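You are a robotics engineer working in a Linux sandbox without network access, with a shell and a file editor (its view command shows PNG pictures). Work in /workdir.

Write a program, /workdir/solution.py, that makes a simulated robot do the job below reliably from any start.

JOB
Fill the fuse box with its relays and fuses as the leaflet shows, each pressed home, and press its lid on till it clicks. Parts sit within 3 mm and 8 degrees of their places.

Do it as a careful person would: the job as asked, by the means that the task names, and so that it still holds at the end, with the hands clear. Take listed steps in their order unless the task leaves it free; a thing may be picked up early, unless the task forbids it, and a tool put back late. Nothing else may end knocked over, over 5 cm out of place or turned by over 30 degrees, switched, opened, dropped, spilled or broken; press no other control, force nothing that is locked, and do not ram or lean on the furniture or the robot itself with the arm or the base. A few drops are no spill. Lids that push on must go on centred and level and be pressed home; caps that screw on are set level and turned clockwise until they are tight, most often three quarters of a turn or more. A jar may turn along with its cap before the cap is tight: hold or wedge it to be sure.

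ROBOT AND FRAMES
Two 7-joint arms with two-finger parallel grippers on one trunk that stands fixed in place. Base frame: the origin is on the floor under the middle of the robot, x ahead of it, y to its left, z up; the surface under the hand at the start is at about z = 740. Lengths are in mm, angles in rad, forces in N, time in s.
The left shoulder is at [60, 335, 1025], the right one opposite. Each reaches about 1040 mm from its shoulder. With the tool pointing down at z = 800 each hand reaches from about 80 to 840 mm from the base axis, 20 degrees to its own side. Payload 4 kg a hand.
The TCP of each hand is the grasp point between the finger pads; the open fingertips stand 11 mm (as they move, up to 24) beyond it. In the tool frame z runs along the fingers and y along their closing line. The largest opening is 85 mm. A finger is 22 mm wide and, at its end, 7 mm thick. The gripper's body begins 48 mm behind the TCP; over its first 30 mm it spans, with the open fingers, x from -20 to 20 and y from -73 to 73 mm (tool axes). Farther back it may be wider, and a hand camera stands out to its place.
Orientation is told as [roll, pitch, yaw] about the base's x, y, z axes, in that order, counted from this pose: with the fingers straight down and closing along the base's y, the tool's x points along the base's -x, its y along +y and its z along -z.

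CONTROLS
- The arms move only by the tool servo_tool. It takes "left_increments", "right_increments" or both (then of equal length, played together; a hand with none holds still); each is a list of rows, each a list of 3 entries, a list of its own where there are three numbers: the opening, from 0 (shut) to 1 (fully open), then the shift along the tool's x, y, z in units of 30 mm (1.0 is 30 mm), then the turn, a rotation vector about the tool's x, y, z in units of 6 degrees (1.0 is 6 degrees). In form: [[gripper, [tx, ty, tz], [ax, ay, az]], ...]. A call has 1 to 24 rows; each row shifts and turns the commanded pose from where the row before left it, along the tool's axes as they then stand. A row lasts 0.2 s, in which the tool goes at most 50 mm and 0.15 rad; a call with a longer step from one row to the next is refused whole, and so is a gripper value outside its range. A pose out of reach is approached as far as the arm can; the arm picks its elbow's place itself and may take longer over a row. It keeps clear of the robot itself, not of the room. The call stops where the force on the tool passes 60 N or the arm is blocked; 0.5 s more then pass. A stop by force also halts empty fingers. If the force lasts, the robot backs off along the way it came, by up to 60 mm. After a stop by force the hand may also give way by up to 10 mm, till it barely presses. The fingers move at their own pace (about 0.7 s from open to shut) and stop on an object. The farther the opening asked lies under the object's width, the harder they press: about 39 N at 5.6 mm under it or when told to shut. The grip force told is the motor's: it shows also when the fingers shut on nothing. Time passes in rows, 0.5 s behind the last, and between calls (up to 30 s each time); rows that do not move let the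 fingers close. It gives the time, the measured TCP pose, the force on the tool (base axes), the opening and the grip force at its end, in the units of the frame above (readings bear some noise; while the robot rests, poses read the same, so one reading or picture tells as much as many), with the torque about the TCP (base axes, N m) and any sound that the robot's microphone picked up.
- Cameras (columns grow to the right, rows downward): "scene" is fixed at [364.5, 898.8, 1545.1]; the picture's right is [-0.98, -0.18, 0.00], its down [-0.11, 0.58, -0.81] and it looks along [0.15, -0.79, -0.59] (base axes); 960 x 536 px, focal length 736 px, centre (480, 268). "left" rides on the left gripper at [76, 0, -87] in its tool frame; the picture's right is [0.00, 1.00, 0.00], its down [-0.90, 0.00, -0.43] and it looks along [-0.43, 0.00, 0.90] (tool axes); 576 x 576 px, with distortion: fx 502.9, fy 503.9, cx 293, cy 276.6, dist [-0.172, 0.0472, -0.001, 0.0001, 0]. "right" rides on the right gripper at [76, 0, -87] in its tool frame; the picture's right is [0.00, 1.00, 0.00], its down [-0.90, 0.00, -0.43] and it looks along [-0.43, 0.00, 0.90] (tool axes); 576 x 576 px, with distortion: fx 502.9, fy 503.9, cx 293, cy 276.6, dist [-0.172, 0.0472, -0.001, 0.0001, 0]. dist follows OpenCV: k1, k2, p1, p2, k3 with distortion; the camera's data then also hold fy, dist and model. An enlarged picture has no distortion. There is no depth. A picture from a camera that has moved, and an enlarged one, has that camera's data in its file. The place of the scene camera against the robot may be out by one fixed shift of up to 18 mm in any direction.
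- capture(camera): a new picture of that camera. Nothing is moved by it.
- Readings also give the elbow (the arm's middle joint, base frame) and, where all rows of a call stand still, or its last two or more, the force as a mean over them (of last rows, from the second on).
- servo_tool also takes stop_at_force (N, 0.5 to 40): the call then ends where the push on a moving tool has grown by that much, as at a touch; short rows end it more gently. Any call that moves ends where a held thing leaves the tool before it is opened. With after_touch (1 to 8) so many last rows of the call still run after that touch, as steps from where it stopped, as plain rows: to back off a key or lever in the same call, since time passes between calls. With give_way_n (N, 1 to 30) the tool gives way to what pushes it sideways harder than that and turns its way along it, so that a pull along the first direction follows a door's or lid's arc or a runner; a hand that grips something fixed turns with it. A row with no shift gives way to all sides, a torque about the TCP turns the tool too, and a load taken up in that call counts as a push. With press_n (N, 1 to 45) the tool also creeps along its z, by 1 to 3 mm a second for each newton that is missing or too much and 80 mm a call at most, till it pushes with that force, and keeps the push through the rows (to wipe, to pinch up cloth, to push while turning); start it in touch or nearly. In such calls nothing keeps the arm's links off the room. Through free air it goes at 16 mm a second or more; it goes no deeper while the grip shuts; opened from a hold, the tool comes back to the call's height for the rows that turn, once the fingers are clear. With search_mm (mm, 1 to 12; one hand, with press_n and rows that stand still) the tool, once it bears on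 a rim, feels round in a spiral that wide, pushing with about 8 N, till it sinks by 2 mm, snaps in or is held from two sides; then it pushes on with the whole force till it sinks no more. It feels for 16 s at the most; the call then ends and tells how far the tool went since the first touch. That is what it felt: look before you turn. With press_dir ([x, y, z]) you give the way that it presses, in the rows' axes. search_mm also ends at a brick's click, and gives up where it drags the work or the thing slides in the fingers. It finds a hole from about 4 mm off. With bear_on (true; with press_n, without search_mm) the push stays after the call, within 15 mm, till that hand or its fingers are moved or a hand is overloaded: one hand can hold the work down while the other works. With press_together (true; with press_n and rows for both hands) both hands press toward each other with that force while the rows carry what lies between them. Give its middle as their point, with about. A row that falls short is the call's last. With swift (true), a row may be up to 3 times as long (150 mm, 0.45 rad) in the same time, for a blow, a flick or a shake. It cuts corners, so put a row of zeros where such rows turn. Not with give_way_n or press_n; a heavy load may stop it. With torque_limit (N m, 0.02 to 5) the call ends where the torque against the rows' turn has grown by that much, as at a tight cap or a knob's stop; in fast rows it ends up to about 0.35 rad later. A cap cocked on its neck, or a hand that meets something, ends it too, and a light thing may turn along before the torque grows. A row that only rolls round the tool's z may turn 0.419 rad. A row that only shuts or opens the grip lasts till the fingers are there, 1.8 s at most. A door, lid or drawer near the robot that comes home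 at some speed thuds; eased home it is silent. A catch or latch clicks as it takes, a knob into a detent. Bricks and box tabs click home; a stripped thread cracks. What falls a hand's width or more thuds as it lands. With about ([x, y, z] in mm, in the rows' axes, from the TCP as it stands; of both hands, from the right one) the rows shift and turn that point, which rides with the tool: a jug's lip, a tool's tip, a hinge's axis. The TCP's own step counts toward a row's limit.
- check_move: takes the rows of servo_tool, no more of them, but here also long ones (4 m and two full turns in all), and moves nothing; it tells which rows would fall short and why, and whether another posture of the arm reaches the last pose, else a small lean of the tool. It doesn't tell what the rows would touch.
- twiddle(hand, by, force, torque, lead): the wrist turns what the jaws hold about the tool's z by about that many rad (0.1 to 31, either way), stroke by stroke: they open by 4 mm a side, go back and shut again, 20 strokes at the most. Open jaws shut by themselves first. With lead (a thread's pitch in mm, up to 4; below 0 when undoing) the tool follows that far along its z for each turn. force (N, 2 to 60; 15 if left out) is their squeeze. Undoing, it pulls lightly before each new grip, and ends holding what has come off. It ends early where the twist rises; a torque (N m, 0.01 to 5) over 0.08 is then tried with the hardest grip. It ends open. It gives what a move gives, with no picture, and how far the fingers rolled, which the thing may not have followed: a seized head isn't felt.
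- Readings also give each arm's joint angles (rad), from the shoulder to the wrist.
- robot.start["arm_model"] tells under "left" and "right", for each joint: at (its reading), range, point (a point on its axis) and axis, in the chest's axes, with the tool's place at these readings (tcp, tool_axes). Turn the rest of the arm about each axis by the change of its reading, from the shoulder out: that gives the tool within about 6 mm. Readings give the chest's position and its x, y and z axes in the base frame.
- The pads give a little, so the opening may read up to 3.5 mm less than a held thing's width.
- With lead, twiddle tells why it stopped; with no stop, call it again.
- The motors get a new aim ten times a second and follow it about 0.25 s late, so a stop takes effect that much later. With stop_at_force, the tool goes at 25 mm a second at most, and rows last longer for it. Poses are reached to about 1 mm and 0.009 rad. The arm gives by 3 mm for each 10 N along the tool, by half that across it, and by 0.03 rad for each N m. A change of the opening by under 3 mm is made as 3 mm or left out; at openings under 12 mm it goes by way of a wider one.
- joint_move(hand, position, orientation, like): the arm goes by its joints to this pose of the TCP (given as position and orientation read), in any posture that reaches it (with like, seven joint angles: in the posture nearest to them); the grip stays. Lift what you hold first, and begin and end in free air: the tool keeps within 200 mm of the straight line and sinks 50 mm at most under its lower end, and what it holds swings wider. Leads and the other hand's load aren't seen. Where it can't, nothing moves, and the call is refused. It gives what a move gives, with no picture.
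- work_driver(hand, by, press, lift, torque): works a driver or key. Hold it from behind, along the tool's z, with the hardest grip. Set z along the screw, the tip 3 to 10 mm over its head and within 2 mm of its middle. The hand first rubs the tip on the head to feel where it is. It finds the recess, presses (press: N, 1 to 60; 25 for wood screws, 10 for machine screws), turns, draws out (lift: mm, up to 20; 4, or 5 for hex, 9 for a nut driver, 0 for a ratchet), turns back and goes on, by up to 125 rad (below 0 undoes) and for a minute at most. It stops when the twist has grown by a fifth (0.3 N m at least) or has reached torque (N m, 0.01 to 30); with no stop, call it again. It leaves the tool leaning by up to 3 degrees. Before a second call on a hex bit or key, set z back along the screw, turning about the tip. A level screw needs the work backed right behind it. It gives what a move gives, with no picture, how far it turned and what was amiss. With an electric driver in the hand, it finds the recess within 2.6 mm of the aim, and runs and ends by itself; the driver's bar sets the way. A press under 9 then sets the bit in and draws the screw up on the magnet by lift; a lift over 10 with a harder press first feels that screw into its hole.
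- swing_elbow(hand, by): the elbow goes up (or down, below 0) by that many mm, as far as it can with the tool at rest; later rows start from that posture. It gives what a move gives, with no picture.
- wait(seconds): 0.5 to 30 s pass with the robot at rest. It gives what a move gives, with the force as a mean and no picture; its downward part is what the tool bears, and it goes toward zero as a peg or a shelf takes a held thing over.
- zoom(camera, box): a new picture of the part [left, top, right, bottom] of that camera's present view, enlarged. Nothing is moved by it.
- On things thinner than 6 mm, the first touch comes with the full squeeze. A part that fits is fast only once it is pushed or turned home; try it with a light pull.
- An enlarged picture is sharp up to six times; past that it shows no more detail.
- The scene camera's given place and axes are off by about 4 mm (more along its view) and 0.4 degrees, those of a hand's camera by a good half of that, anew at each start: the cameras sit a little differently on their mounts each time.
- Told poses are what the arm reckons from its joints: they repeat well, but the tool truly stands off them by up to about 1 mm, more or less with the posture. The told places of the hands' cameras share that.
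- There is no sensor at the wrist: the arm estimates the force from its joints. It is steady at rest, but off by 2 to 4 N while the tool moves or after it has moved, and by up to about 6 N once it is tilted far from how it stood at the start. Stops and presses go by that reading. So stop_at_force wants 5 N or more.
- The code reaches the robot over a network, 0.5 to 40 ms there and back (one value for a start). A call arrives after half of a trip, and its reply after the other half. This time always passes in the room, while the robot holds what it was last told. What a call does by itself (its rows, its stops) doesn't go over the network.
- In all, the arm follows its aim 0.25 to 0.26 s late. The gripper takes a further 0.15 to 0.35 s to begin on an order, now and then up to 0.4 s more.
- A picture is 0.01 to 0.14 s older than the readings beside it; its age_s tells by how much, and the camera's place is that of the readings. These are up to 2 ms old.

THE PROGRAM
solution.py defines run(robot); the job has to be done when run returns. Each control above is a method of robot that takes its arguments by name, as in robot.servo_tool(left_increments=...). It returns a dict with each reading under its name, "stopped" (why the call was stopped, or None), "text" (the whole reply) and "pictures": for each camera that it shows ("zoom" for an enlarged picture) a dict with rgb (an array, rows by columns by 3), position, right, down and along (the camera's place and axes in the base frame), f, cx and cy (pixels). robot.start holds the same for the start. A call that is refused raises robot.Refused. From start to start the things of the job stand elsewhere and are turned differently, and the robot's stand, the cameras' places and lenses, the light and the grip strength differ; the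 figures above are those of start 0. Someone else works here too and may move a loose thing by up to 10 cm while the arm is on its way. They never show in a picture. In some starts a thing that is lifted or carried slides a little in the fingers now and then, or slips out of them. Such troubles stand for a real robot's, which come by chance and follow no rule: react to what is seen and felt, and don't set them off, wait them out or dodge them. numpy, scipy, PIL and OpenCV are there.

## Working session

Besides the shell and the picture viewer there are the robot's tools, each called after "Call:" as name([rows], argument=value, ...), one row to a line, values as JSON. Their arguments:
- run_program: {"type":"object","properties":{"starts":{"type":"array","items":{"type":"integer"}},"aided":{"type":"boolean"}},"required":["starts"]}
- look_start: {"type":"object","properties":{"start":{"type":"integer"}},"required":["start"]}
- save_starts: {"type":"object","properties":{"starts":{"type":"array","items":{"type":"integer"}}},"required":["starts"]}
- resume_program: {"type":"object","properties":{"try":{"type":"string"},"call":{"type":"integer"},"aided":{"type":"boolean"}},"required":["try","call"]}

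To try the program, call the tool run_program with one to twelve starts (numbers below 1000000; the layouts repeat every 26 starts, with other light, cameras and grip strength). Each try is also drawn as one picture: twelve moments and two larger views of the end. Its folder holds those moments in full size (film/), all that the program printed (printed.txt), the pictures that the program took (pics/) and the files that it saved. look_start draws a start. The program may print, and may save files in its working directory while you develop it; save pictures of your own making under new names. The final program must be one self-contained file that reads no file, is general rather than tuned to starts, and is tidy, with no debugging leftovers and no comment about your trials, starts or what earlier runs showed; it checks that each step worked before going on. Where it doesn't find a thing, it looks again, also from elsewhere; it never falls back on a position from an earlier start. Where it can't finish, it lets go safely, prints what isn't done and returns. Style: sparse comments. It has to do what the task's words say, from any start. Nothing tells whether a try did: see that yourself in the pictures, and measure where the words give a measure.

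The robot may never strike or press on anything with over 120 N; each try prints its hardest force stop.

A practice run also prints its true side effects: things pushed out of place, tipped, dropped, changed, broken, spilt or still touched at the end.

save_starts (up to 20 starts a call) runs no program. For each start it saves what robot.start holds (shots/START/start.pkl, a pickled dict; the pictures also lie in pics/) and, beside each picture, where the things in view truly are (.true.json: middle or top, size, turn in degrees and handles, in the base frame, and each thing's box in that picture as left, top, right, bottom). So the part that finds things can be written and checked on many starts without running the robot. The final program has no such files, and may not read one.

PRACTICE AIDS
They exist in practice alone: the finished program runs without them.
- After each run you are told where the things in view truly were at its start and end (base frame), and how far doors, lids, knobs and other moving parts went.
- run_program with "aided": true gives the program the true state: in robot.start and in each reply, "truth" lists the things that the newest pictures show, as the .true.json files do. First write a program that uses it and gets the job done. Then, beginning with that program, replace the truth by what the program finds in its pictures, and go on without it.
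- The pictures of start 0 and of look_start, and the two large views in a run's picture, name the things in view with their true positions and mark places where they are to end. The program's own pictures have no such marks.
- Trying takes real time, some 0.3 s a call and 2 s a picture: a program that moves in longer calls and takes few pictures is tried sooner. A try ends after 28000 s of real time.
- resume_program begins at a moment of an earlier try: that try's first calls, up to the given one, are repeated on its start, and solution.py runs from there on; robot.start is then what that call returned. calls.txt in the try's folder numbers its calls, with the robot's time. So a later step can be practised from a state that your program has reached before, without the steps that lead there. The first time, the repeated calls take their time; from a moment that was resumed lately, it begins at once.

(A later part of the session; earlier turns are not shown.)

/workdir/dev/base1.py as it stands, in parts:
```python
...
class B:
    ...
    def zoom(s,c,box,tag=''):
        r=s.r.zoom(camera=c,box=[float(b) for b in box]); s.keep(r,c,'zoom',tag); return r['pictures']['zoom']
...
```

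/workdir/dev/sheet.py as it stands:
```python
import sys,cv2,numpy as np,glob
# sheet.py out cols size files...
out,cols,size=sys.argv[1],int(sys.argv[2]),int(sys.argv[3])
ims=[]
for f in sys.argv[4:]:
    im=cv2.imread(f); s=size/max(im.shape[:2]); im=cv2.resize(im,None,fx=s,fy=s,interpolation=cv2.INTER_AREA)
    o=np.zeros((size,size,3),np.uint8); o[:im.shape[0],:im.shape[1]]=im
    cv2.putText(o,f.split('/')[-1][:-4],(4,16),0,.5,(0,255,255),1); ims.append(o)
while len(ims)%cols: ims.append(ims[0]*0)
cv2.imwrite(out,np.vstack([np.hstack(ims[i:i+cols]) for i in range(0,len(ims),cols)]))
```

View /workdir/view/a.png

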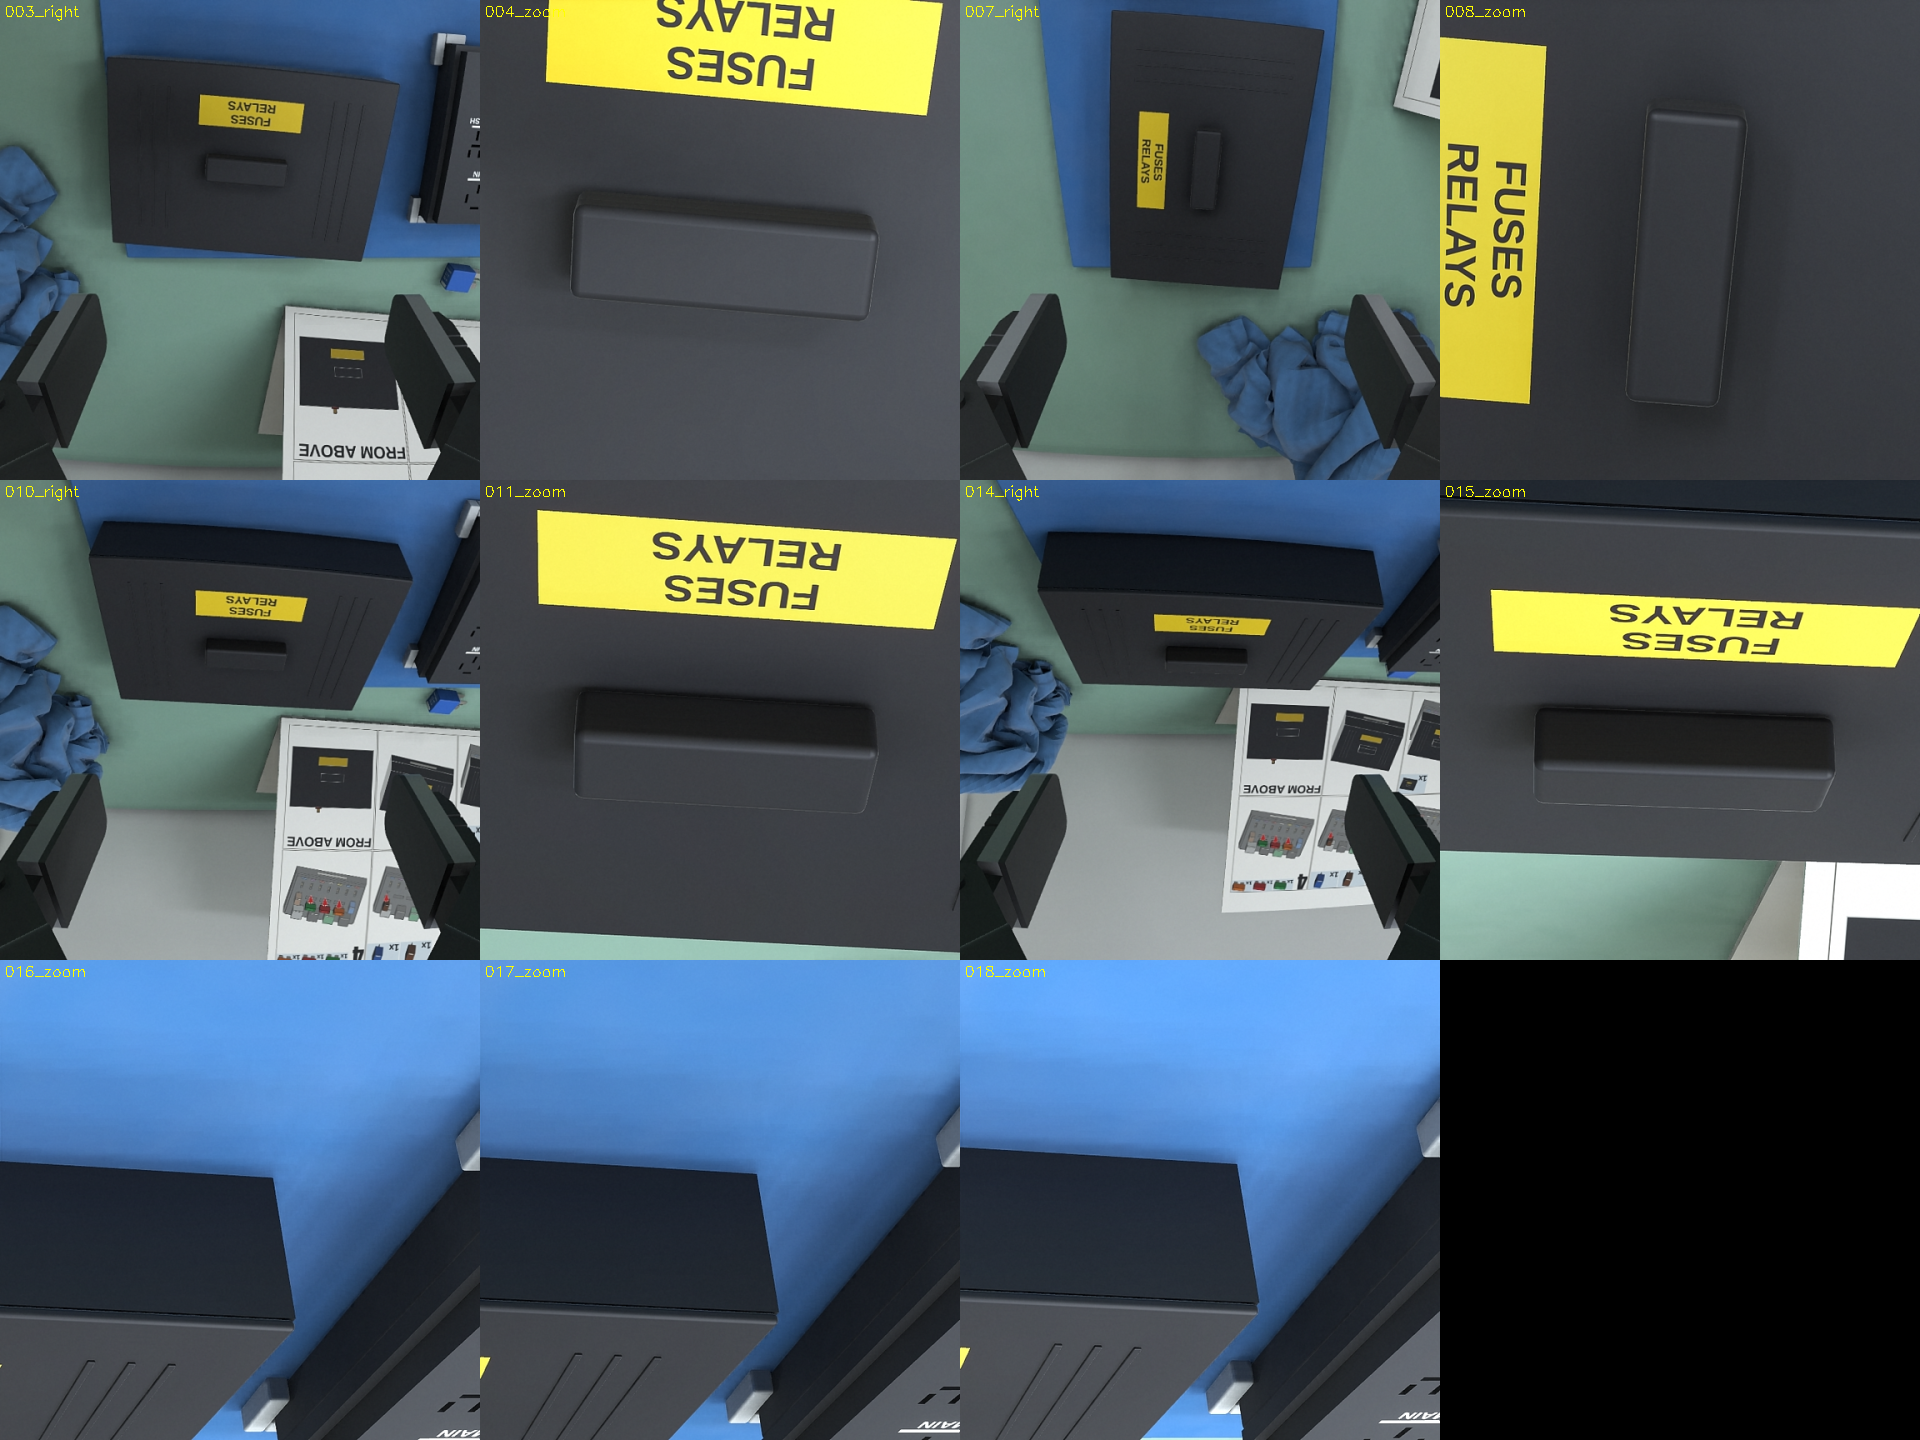

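```bash
cd /workdir; cat > dev/truth.py <<'E'
import json,glob,numpy as np
def things(s):
    T={}
    for f in sorted(glob.glob(f'/workdir/shots/{s}/pics/*.true.json')):
        for t in json.load(open(f))['things']: T[(t['name'],tuple(t['centre']))]=t
    return list(T.values())
E
python - <<'E'
import sys,pickle; sys.path.insert(0,'dev')
from truth import *
for s in range(26):
    T=things(s)
    print(s,len([t for t in T if 'fuse box' not in t['name']]),[(t['name'],t['centre'],t['yaw'],t.get('tilt')) for t in T if 'fuse box' in t['name']])
st=pickle.load(open('shots/0/start.pkl','rb'))
print(st['arm_model'])
E
```

```text
0 16 []
1 16 []
2 16 []
3 16 []
4 16 []
5 16 []
6 16 []
7 16 []
8 16 []
9 16 []
10 16 []
11 16 []
12 16 []
13 16 []
14 16 []
15 16 []
16 16 []
17 16 []
18 16 []
19 16 []
20 16 []
21 16 []
22 16 []
23 16 []
24 16 []
25 16 []
{'left': {'at': [-0.01082, 0.56339, -0.67405, 1.31476, 0.34627, 1.38003, 2.49024], 'range': [[-3.05433, 3.05433], [-2.19911, 2.19911], [-3.05433, 3.05433], [0.03491, 2.53073], [-3.05433, 3.05433], [-2.04204, 2.04204], [-3.05433, 3.05433]], 'point': [[60.0, 330.0, -128.4], [59.9, 335.4, 0.0], [172.2, 343.0, 177.9], [281.2, 339.2, 357.9], [440.7, 210.0, 320.5], [523.3, 146.8, 300.4], [523.1, 146.7, 133.0]], 'axis': [[0.0, 0.0, -1.0], [-0.0108, 0.9999, 0.0], [0.534, 0.0058, 0.8455], [0.5192, 0.787, -0.3333], [0.7807, -0.5954, -0.1895], [0.6064, 0.7952, -0.0002], [-0.0001, -0.0001, -1.0]], 'slides': [False, False, False, False, False, False, False], 'tcp': [523.1, 146.6, -9.1], 'tool_axes': [[-1.0, 0.0001, 0.0001], [0.0001, 1.0, -0.0001], [-0.0001, -0.0001, -1.0]]}, 'right': {'at': [-0.66846, 0.69866, -1.43082, 1.61181, 0.69691, 1.44845, 2.32024], 'range': [[-3.05433, 3.05433], [-2.19911, 2.19911], [-3.05433, 3.05433], [0.03491, 2.53073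], [-3.05433, 3.05433], [-2.04204, 2.04204], [-3.05433, 3.05433]], 'point': [[60.0, -330.0, -128.4], [56.7, -334.2, 0.0], [158.9, -423.1, 161.1], [261.9, -503.3, 326.2], [399.6, -348.1, 305.1], [471.1, -271.0, 292.2], [471.1, -270.8, 124.8]], 'axis': [[0.0, 0.0, 1.0], [0.6198, 0.7848, 0.0], [-0.5048, 0.3986, -0.7657], [-0.5085, 0.5794, 0.6369], [-0.6762, -0.7267, 0.1211], [-0.7321, 0.6812, -0.0002], [-0.0008, -0.0005, 1.0]], 'slides': [False, False, False, False, False, False, False], 'tcp': [471.2, -270.7, -17.3], 'tool_axes': [[-1.0, 0.0001, -0.0008], [0.0001, 1.0, 0.0005], [0.0008, 0.0005, -1.0]]}}
```

```bash
cd /workdir; python -c "import matplotlib; print(matplotlib.__version__)"; python -c "import cv2,scipy,numpy; print(cv2.__version__,scipy.__version__,numpy.__version__)"; python dev/sheet.py view/a.png 5 384 $(for s in 1 2 3 4 5 6 7 8 9 10; do echo shots/$s/pics/000_left.png shots/$s/pics/000_right.png; done)
```

```text
4.12.0 1.16.1 2.3.5Traceback (most recent call last):
  File "<string>", line 1, in <module>
    import matplotlib; print(matplotlib.__version__)
    ^^^^^^^^^^^^^^^^^
ModuleNotFoundError: No module named 'matplotlib'
```

View /workdir/view/a.png

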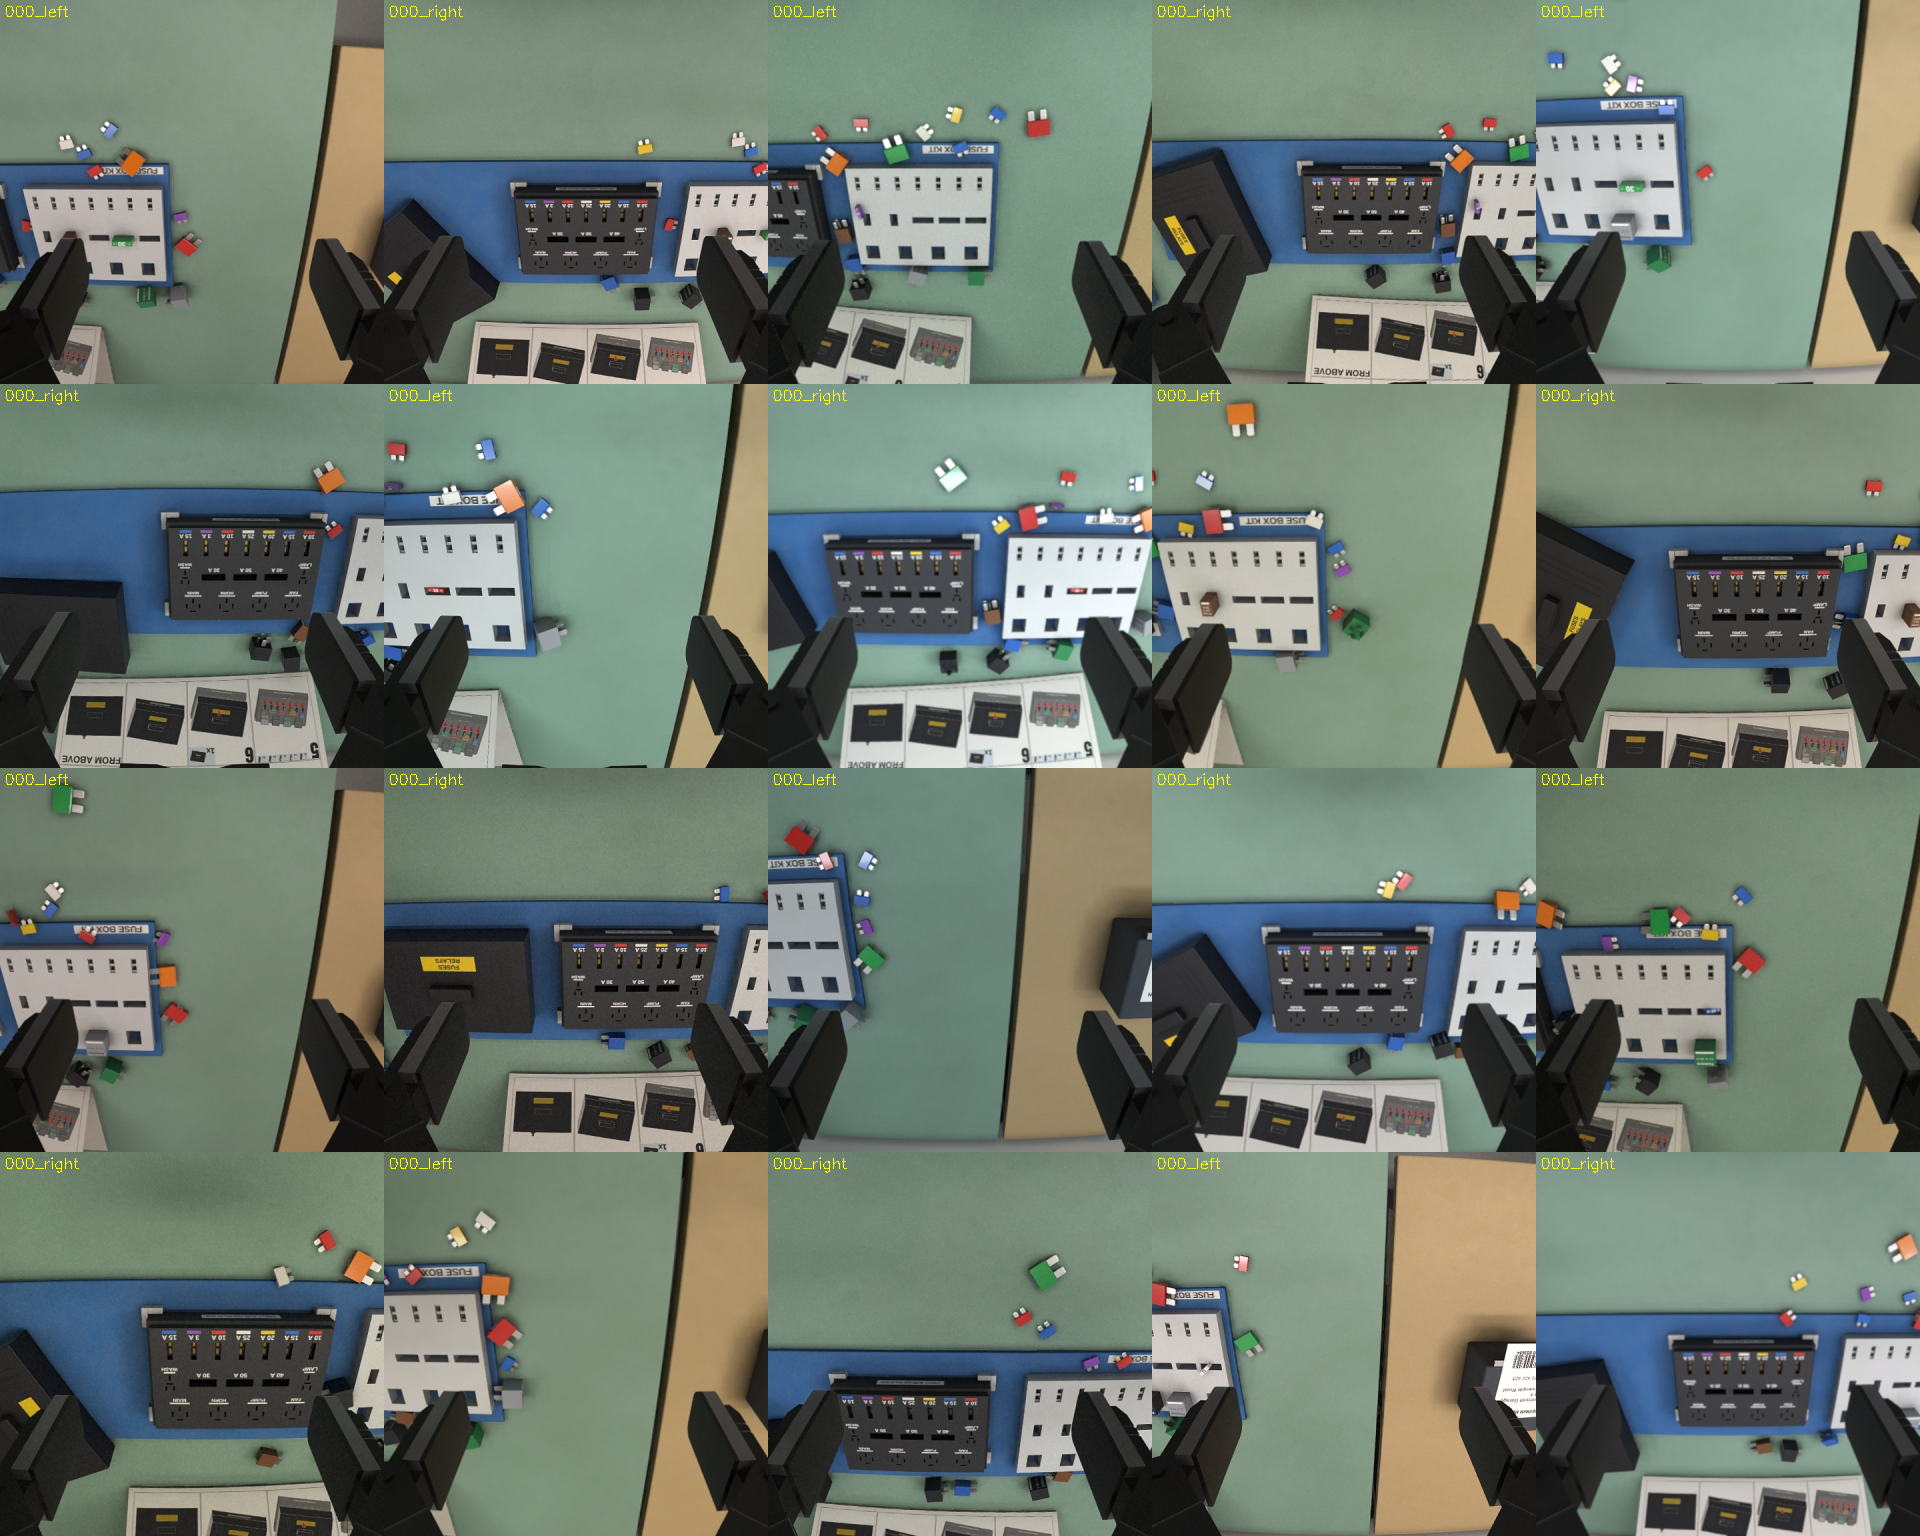

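```bash
mkdir -p /workdir/src; cd /workdir; cat > src/a_geometry.py <<'E'
"""Fills the fuse box with its relays and fuses and presses its lid on."""
import itertools
from dataclasses import dataclass, field

import cv2
import numpy as np
from scipy import ndimage
from scipy.spatial.transform import Rotation

X, Y, Z = np.eye(3)


# ---------------------------------------------------------------- geometry

def unit(v):
    v = np.asarray(v, float)
    return v / np.maximum(np.linalg.norm(v, axis=-1, keepdims=True), 1e-12)


def turn(vector):
    return Rotation.from_rotvec(vector).as_matrix()


def spin(axis, degrees):
    return turn(np.multiply.outer(np.radians(degrees), axis))


def turn_of(R):
    return Rotation.from_matrix(R).as_rotvec()


def angle(a, b):
    return np.degrees(np.arccos(np.clip(np.sum(unit(a) * unit(b), -1), -1, 1)))


def swing(a, b):
    """The least rotation that takes direction a to direction b."""
    return turn(unit(np.cross(a, b)) * np.radians(angle(a, b))[..., None])


def frame(z, x):
    z = unit(z)
    y = unit(np.cross(z, x))
    return np.stack([np.cross(y, z), y, z], -1)


@dataclass
class Pose:
    p: np.ndarray
    R: np.ndarray = field(default_factory=lambda: np.eye(3))

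    def __post_init__(self):
        self.p = np.asarray(self.p, float)

    def __call__(self, points):
        return np.asarray(points, float) @ self.R.T + self.p

    def __matmul__(self, other):
        return Pose(self(other.p), self.R @ other.R)

    def __add__(self, shift):
        return Pose(self.p + shift, self.R)

    def inverse(self):
        return Pose(-self.p @ self.R, self.R.T)

    def back(self, distance):
        return self + self.R[:, 2] * -distance

    def nudged(self, step):
        return Pose(self.p + step[:3], turn(step[3:]) @ self.R)


DOWN = np.diag([-1.0, 1.0, -1.0])
E
cat > src/b_arm.py <<'E'


# ---------------------------------------------------------------- arms

UPPER_ARM, FOREARM, HAND = 420.8, 314.3, 309.4
CAMERA = Pose([76, 0, -87], frame([-0.43, 0, 0.903], Y))


class Trouble(Exception):
    """A step did not work."""


def tip_reach(opening):
    return np.sqrt(57.15 ** 2 - (opening / 2 - 5.5) ** 2) - 33.15


class Arm:
    def __init__(self, rig, name):
        self.rig, self.name = rig, name
        self.side = 1 if name == "left" else -1
        self.shoulder = np.array([60.0, 335.0 * self.side, 1025.0])
        self.aim = self.pose
        self.opening = 85.0
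        self.moves_since_sync = 0
        self.mount_error = np.zeros(6)

    def read(self, what):
        return self.rig.state[f"{self.name}_{what}"]

    @property
    def pose(self):
        return Pose(self.read("position"), Rotation.from_euler("xyz", self.read("orientation")).as_matrix() @ DOWN)

    @property
    def width(self):
        return self.read("width")

    def posture(self, p, R):
        """Shoulder to wrist distance, wrist bend and wrist roll at these poses."""
        z = R[..., 2]
        line = p - HAND * z - self.shoulder
        span, along = np.linalg.norm(line, axis=-1), unit(line)
        foot = np.minimum((UPPER_ARM ** 2 - FOREARM ** 2 + span ** 2) / (2 * span), UPPER_ARM - 1)
        out = unit(np.cross(np.cross(along, [0, 0.6 * self.side, 1]), along))
        forearm = line - along * foot[..., None] - out * np.sqrt(UPPER_ARM ** 2 - foot ** 2)[..., None]
        hinge = unit(np.cross(forearm, z))
        roll = np.arctan2(-np.sum(hinge * R[..., 0], -1), -np.sum(hinge * R[..., 1], -1))
        return span, angle(forearm, z), roll

    def strain(self, p, R):
        """0 for an easy pose, 1 and more for one out of reach."""
        span, bend, roll = self.posture(p, R)
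        return np.clip(np.max([(span - 690) / 36, (330 - span) / 60, (bend - 98) / 14, (30 - bend) / 18,
                               (np.abs(roll) - 2.5) / 0.45], 0), 0, None)

    def line(self, start, goal, step):
        """Poses from start to goal, rolling the way round that the wrist allows."""
        lean = turn_of(swing(start.R[:, 2], goal.R[:, 2]))
        roll = turn_of((turn(lean) @ start.R).T @ goal.R)[2]

        def between(t):
            return start.p + np.outer(t, goal.p - start.p), turn(np.outer(t, lean)) @ start.R @ turn(np.outer(t * roll, Z))

        wrist = np.unwrap(self.posture(*between(np.linspace(0, 1, 30)))[2])
        if start is self.aim:
            wrist += 2 * np.pi * np.round((self.side * self.read("joint angles")[6] - wrist[0]) / (2 * np.pi))
        if abs(wrist[-1]) > np.pi + 0.1:
            roll -= 2 * np.pi * np.sign(wrist[-1])
        count = int(max(np.linalg.norm(goal.p - start.p) / step, np.hypot(np.linalg.norm(lean), roll) / 0.14)) + 1
        return [Pose(p, R) for p, R in zip(*between(np.arange(1, count + 1) / count))]

    def route(self, goals, step=45):
        poses = [self.aim]
        for goal in goals:
            poses += self.line(poses[-1], goal, step)
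        return poses[1:]

    def rows(self, poses):
        steps = [a.inverse() @ b for a, b in zip([self.aim] + poses, poses)]
        return [[float(self.opening / 85), (s.p / 30).tolist(), (turn_of(s.R) / np.radians(6)).tolist()] for s in steps]

    def move(self, *goals, step=45, **options):
        return self.rig.play({self: self.route(goals, step)}, **options)

    def grip(self, opening):
        self.opening = opening
        return self.rig.play({self: [self.aim]})

    def look(self, point=None, radius=None):
        """A picture from this hand's camera, enlarged about a point if one is given."""
        box = [0, 0, 576, 576]
        if point is not None:
            v = (self.pose @ CAMERA).inverse()(point)
            xy = v[:2] / v[2]
            half = np.clip(503 * radius / v[2], 48, 288)
            centre = np.clip([293, 277] + 503 * xy * (1 - 0.16 * xy @ xy), half, 576 - half)
            box = [*(centre - half), *(centre + half)]
        reply = self.rig.robot.zoom(camera=self.name, box=[float(b) for b in box])
        return View(reply["pictures"]["zoom"], self)


class Rig:
    def __init__(self, robot):
        self.robot, self.state = robot, robot.start
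        self.left, self.right = Arm(self, "left"), Arm(self, "right")
        self.heard = False

    def play(self, routes, settle=0, **options):
        """Runs the hands along their routes together; tells whether they got to the end."""
        count = max(map(len, routes.values())) + settle
        routes = {arm: route + route[-1:] * (count - len(route)) for arm, route in routes.items()}
        for first in range(0, count, 24):
            parts = {arm: route[first:first + 24] for arm, route in routes.items()}
            self.state = self.robot.servo_tool(**{f"{arm.name}_increments": arm.rows(part) for arm, part in parts.items()},
                                               **options)
            self.heard |= any(sound in str(self.state.get("heard")) for sound in ("snap", "click"))
            stopped = bool(self.state["stopped"]) or any("out of reach" in key for key in self.state)
            for arm, part in parts.items():
                arm.aim = arm.pose if stopped else part[-1]
            if stopped:
                return False
        return True
E
cat > src/c_view.py <<'E'


# ---------------------------------------------------------------- pictures

class View:
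    def __init__(self, picture, arm):
        self.arm, self.rgb = arm, picture["rgb"]
        self.told = Pose(picture["position"], frame(picture["along"], picture["right"]))
        self.f, self.centre = picture["f"], np.array([picture["cx"], picture["cy"]]) - 0.5
        self.tool, self.opening = arm.pose, arm.width
        self.place()

    def place(self):
        self.camera = self.told @ Pose(self.arm.mount_error[:3], turn(self.arm.mount_error[3:]))

    def project(self, points):
        v = (points - self.camera.p) @ self.camera.R
        return self.centre + self.f * v[..., :2] / np.maximum(v[..., 2:], 1e-3)

    def rays(self, pixels):
        xy = (np.asarray(pixels, float) - self.centre) / self.f
        return unit(np.concatenate([xy, np.ones_like(xy[..., :1])], -1) @ self.camera.R.T)

    def on_level(self, pixels, height):
        rays = self.rays(pixels)
        return self.camera.p + rays * (height - self.camera.p[2]) / np.minimum(rays[..., 2:], -1e-3)


def view_pose(target, azimuth, incline, distance, roll=0.0):
    """The tool pose whose camera faces the target, which shows above the fingers."""
    ray = spin(Z, azimuth) @ spin(Y, -incline) @ -Z
    R = frame(ray, spin(Z, azimuth) @ Y) @ spin(Z, roll) @ spin(X, -7)
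    return Pose(target - distance * ray, R) @ CAMERA.inverse()
E
python - <<'E'
import sys,pickle,numpy as np
exec(open('src/a_geometry.py').read()+open('src/b_arm.py').read()+open('src/c_view.py').read())
class Rb: start=pickle.load(open('shots/0/start.pkl','rb'))
rig=Rig(Rb)
for a in (rig.left,rig.right): print(a.posture(a.pose.p,a.pose.R),a.read('joint angles'))
P=view_pose(np.array([600,0,740.]),0,18.5,300); print(P); print((P@CAMERA).inverse()([600,0,740.]))
# box centres from start pictures
sys.path.insert(0,'dev')
from truth import *
for s in range(26):
    T=things(s); c=np.array([t['centre'] for t in T]); print(s,c.min(0),c.max(0),np.median(c,0))
E
```

```text
(np.float64(583.0314313997144), np.float64(81.15878225465005), np.float64(2.3968443223143376)) [-0.01, 0.564, -0.674, 1.314, 0.346, 1.381, 2.491]
(np.float64(508.60024577265), np.float64(76.3998053814366), np.float64(-2.488279530211626)) [-0.668, 0.698, -1.431, 1.613, 0.696, 1.449, 2.32]
Pose(p=array([580.86424572,   0.        , 937.54573531]), R=array([[-9.99999795e-01,  0.00000000e+00,  6.39749314e-04],
       [ 0.00000000e+00,  1.00000000e+00,  0.00000000e+00],
       [-6.39749314e-04,  0.00000000e+00, -9.99999795e-01]]))
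[  0.         -36.56080302 297.76384549]
0 [ 450. -226.  743.] [742. 187. 772.] [595.   6. 751.]
1 [496. -48. 743.] [796. 291. 772.] [650.  154.5 751. ]
2 [ 457. -122.  743.] [746. 265. 768.] [511.  52. 752.]
3 [ 358. -151.  743.] [760. 190. 772.] [572.5  77.  751. ]
4 [ 446. -128.  743.] [744. 188. 762.] [514.  25. 752.]
5 [ 437. -154.  743.] [803. 206. 772.] [607.5  29.5 751.5]
6 [ 399. -164.  743.] [798. 234. 772.] [594.   86.  749.5]
7 [468. -69. 743.] [748. 294. 762.] [570.  154.  747.5]
8 [503. -44. 743.] [809. 283. 772.] [580.  151.5 749. ]
9 [394. -63. 743.] [741. 282. 756.] [553. 159. 749.]
10 [451. -56. 743.] [796. 290. 772.] [591.5 125.5 751. ]
11 [ 340. -146.  743.] [757. 278. 772.] [509.  125.5 748. ]
12 [ 437. -254.  743.] [745. 242. 772.] [578.5 102.  751. ]
13 [390. -95. 743.] [805. 216. 772.] [558.5  34.  751.5]
14 [ 434. -349.  743.] [742. 131. 772.] [589. -48. 751.]
15 [ 448. -107.  743.] [752. 279. 772.] [542.5 139.5 748. ]
16 [ 476. -152.  743.] [795. 184. 772.] [618.   23.  749.5]
17 [470. -95. 743.] [731. 240. 772.] [548.5  79.5 751. ]
18 [ 436. -292.  743.] [807. 185. 772.] [588.   79.  747.5]
19 [ 373. -282.  743.] [742. 244. 772.] [543.   80.5 750. ]
20 [ 350. -281.  743.] [754. 178. 772.] [512.5 -12.  751. ]
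21 [ 509. -121.  743.] [804. 287. 772.] [580. 132. 751.]
22 [501. -78. 743.] [811. 239. 772.] [636.   96.  751.5]
23 [ 451. -282.  743.] [749. 185. 758.] [507.   27.5 749.5]
24 [ 439. -380.  743.] [752. 139. 772.] [536. -70. 751.]
25 [ 411. -152.  743.] [763. 180. 762.] [521.   14.  748.5]
```

```bash
cd /workdir; cat > dev/lib.py <<'E'
import glob,sys,pickle,json
import numpy as np
np.set_printoptions(precision=2,suppress=True,linewidth=200)
for f in sorted(glob.glob('/workdir/src/*.py')): exec(compile(open(f).read(),f,'exec'))
sys.path.insert(0,'/workdir/dev')
from truth import things
class Rb: start=pickle.load(open('/workdir/shots/0/start.pkl','rb'))
E
cat > /tmp/t.py <<'E'
exec(open('/workdir/dev/lib.py').read())
rig=Rig(Rb)
V=[('right',(0,0),0,18.5,190,0),('right',(0,0),-90,18.5,190,0),('right',(0,0),90,18.5,190,0),('right',(20,-150),0,0,350,180),
('right',(-110,-80),0,25,350,0),('right',(80,-60),0,25,350,0),('right',(70,0),90,20,340,-90+180),('right',(60,100),90,30,340,0),('right',(-90,100),90,30,340,0),('right',(40,120),0,3,340,180),
('left',(-100,240),0,25,350,0),('left',(70,260),0,30,350,0),('left',(70,280),180,8,330,0),('left',(-70,200),180,20,330,0),('left',(50,240),-90,25,340,0),('left',(-80,240),-90,25,340,0),('left',(0,40),-90,30,300,0),('left',(0,40),-30,45,280,0),('left',(0,40),-60,25,280,180),('left',(0,40),-60,35,230,-90)]
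for h,t,az,inc,d,roll in V:
    a=getattr(rig,h); out=[]
    for bx in(600,655):
        for by in(-190,-140,-90):
            P=view_pose(np.array([bx+t[0],by+t[1],770.]),az,inc,d,roll); out.append(np.array(a.posture(P.p,P.R)))
    out=np.array(out); print(h,t,az,inc,d,roll,'span',out[:,0].round(),'bend',out[:,1].min().round(),out[:,1].max().round(),'roll',out[:,2].min().round(1),out[:,2].max().round(1),'tcp',(P.p-[bx,by,0]).round(),P.R[:,2])
E
python /tmp/t.py
```

```text
right (0, 0) 0 18.5 190 0 span [593. 607. 625. 645. 658. 674.] bend 67.0 78.0 roll -2.6 -2.4 tcp [ 16.   0. 863.] [ 0.  0. -1.]
right (0, 0) -90 18.5 190 0 span [575. 588. 605. 627. 639. 655.] bend 65.0 75.0 roll -1.0 -0.8 tcp [  0. -16. 863.] [ 0. -0. -1.]
right (0, 0) 90 18.5 190 0 span [582. 598. 617. 634. 648. 666.] bend 66.0 77.0 roll 2.1 2.3 tcp [  0.  16. 863.] [ 0.  0. -1.]
right (20, -150) 0 0 350 180 span [504. 506. 513. 550. 552. 558.] bend 60.0 63.0 roll 0.5 0.8 tcp [ -25. -150. 1013.] [ 0.32  0.   -0.95]
right (-110, -80) 0 25 350 0 span [447. 457. 472. 489. 498. 512.] bend 69.0 71.0 roll -2.4 -2.2 tcp [-173.  -80. 1009.] [ 0.11  0.   -0.99]
right (80, -60) 0 25 350 0 span [604. 613. 626. 652. 661. 673.] bend 78.0 86.0 roll -2.7 -2.5 tcp [  17.  -60. 1009.] [ 0.11  0.   -0.99]
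right (70, 0) 90 20 340 90 span [791. 790. 793. 843. 843. 845.] bend 118.0 122.0 roll -3.1 -2.9 tcp [115. -80. 989.] [-0.32  0.32 -0.89]
right (60, 100) 90 30 340 0 span [667. 677. 690. 717. 726. 738.] bend 84.0 103.0 roll 1.9 2.1 tcp [ 60.  22. 994.] [ 0.    0.2  -0.98]
right (-90, 100) 90 30 340 0 span [536. 548. 565. 583. 594. 609.] bend 68.0 73.0 roll 2.1 2.3 tcp [-90.  22. 994.] [ 0.    0.2  -0.98]
right (40, 120) 0 3 340 180 span [555. 580. 609. 597. 621. 647.] bend 62.0 70.0 roll 0.9 1.1 tcp [ -17.  120. 1001.] [ 0.37  0.   -0.93]
left (-100, 240) 0 25 350 0 span [532. 507. 486. 569. 546. 527.] bend 69.0 74.0 roll 2.1 2.3 tcp [-163.  240. 1009.] [ 0.11  0.   -0.99]
left (70, 260) 0 30 350 0 span [605. 584. 568. 648. 629. 614.] bend 69.0 77.0 roll 2.3 2.5 tcp [ -13.  260. 1003.] [ 0.2   0.   -0.98]
left (70, 280) 180 8 330 0 span [655. 638. 625. 701. 685. 673.] bend 75.0 86.0 roll -0.7 -0.5 tcp [ 57. 280. 997.] [ 0.18 -0.   -0.98]
left (-70, 200) 180 20 330 0 span [668. 646. 626. 711. 690. 672.] bend 84.0 99.0 roll -0.8 -0.6 tcp [-35. 200. 995.] [-0.03  0.   -1.  ]
left (50, 240) -90 25 340 0 span [682. 669. 661. 730. 718. 710.] bend 86.0 103.0 roll -2.1 -1.9 tcp [  50.  298. 1000.] [ 0.   -0.11 -0.99]
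left (-80, 240) -90 25 340 0 span [573. 558. 548. 618. 604. 595.] bend 73.0 79.0 roll -2.3 -2.1 tcp [ -80.  298. 1000.] [ 0.   -0.11 -0.99]
left (0, 40) -90 30 300 0 span [694. 669. 647. 737. 714. 693.] bend 74.0 98.0 roll -2.3 -2.2 tcp [  0.  98. 960.] [ 0.   -0.2  -0.98]
left (0, 40) -30 45 280 0 span [533. 500. 470. 570. 539. 511.] bend 36.0 43.0 roll 2.2 2.4 tcp [-79.  86. 924.] [ 0.39 -0.22 -0.89]
left (0, 40) -60 25 280 180 span [441. 420. 405. 489. 470. 457.] bend 3.0 10.0 roll -0.5 0.9 tcp [-57. 138. 908.] [ 0.34 -0.6  -0.73]
left (0, 40) -60 35 230 -90 span [588. 573. 561. 639. 625. 614.] bend 41.0 51.0 roll 2.5 2.6 tcp [  3. 124. 871.] [-0.   -0.63 -0.78]
```

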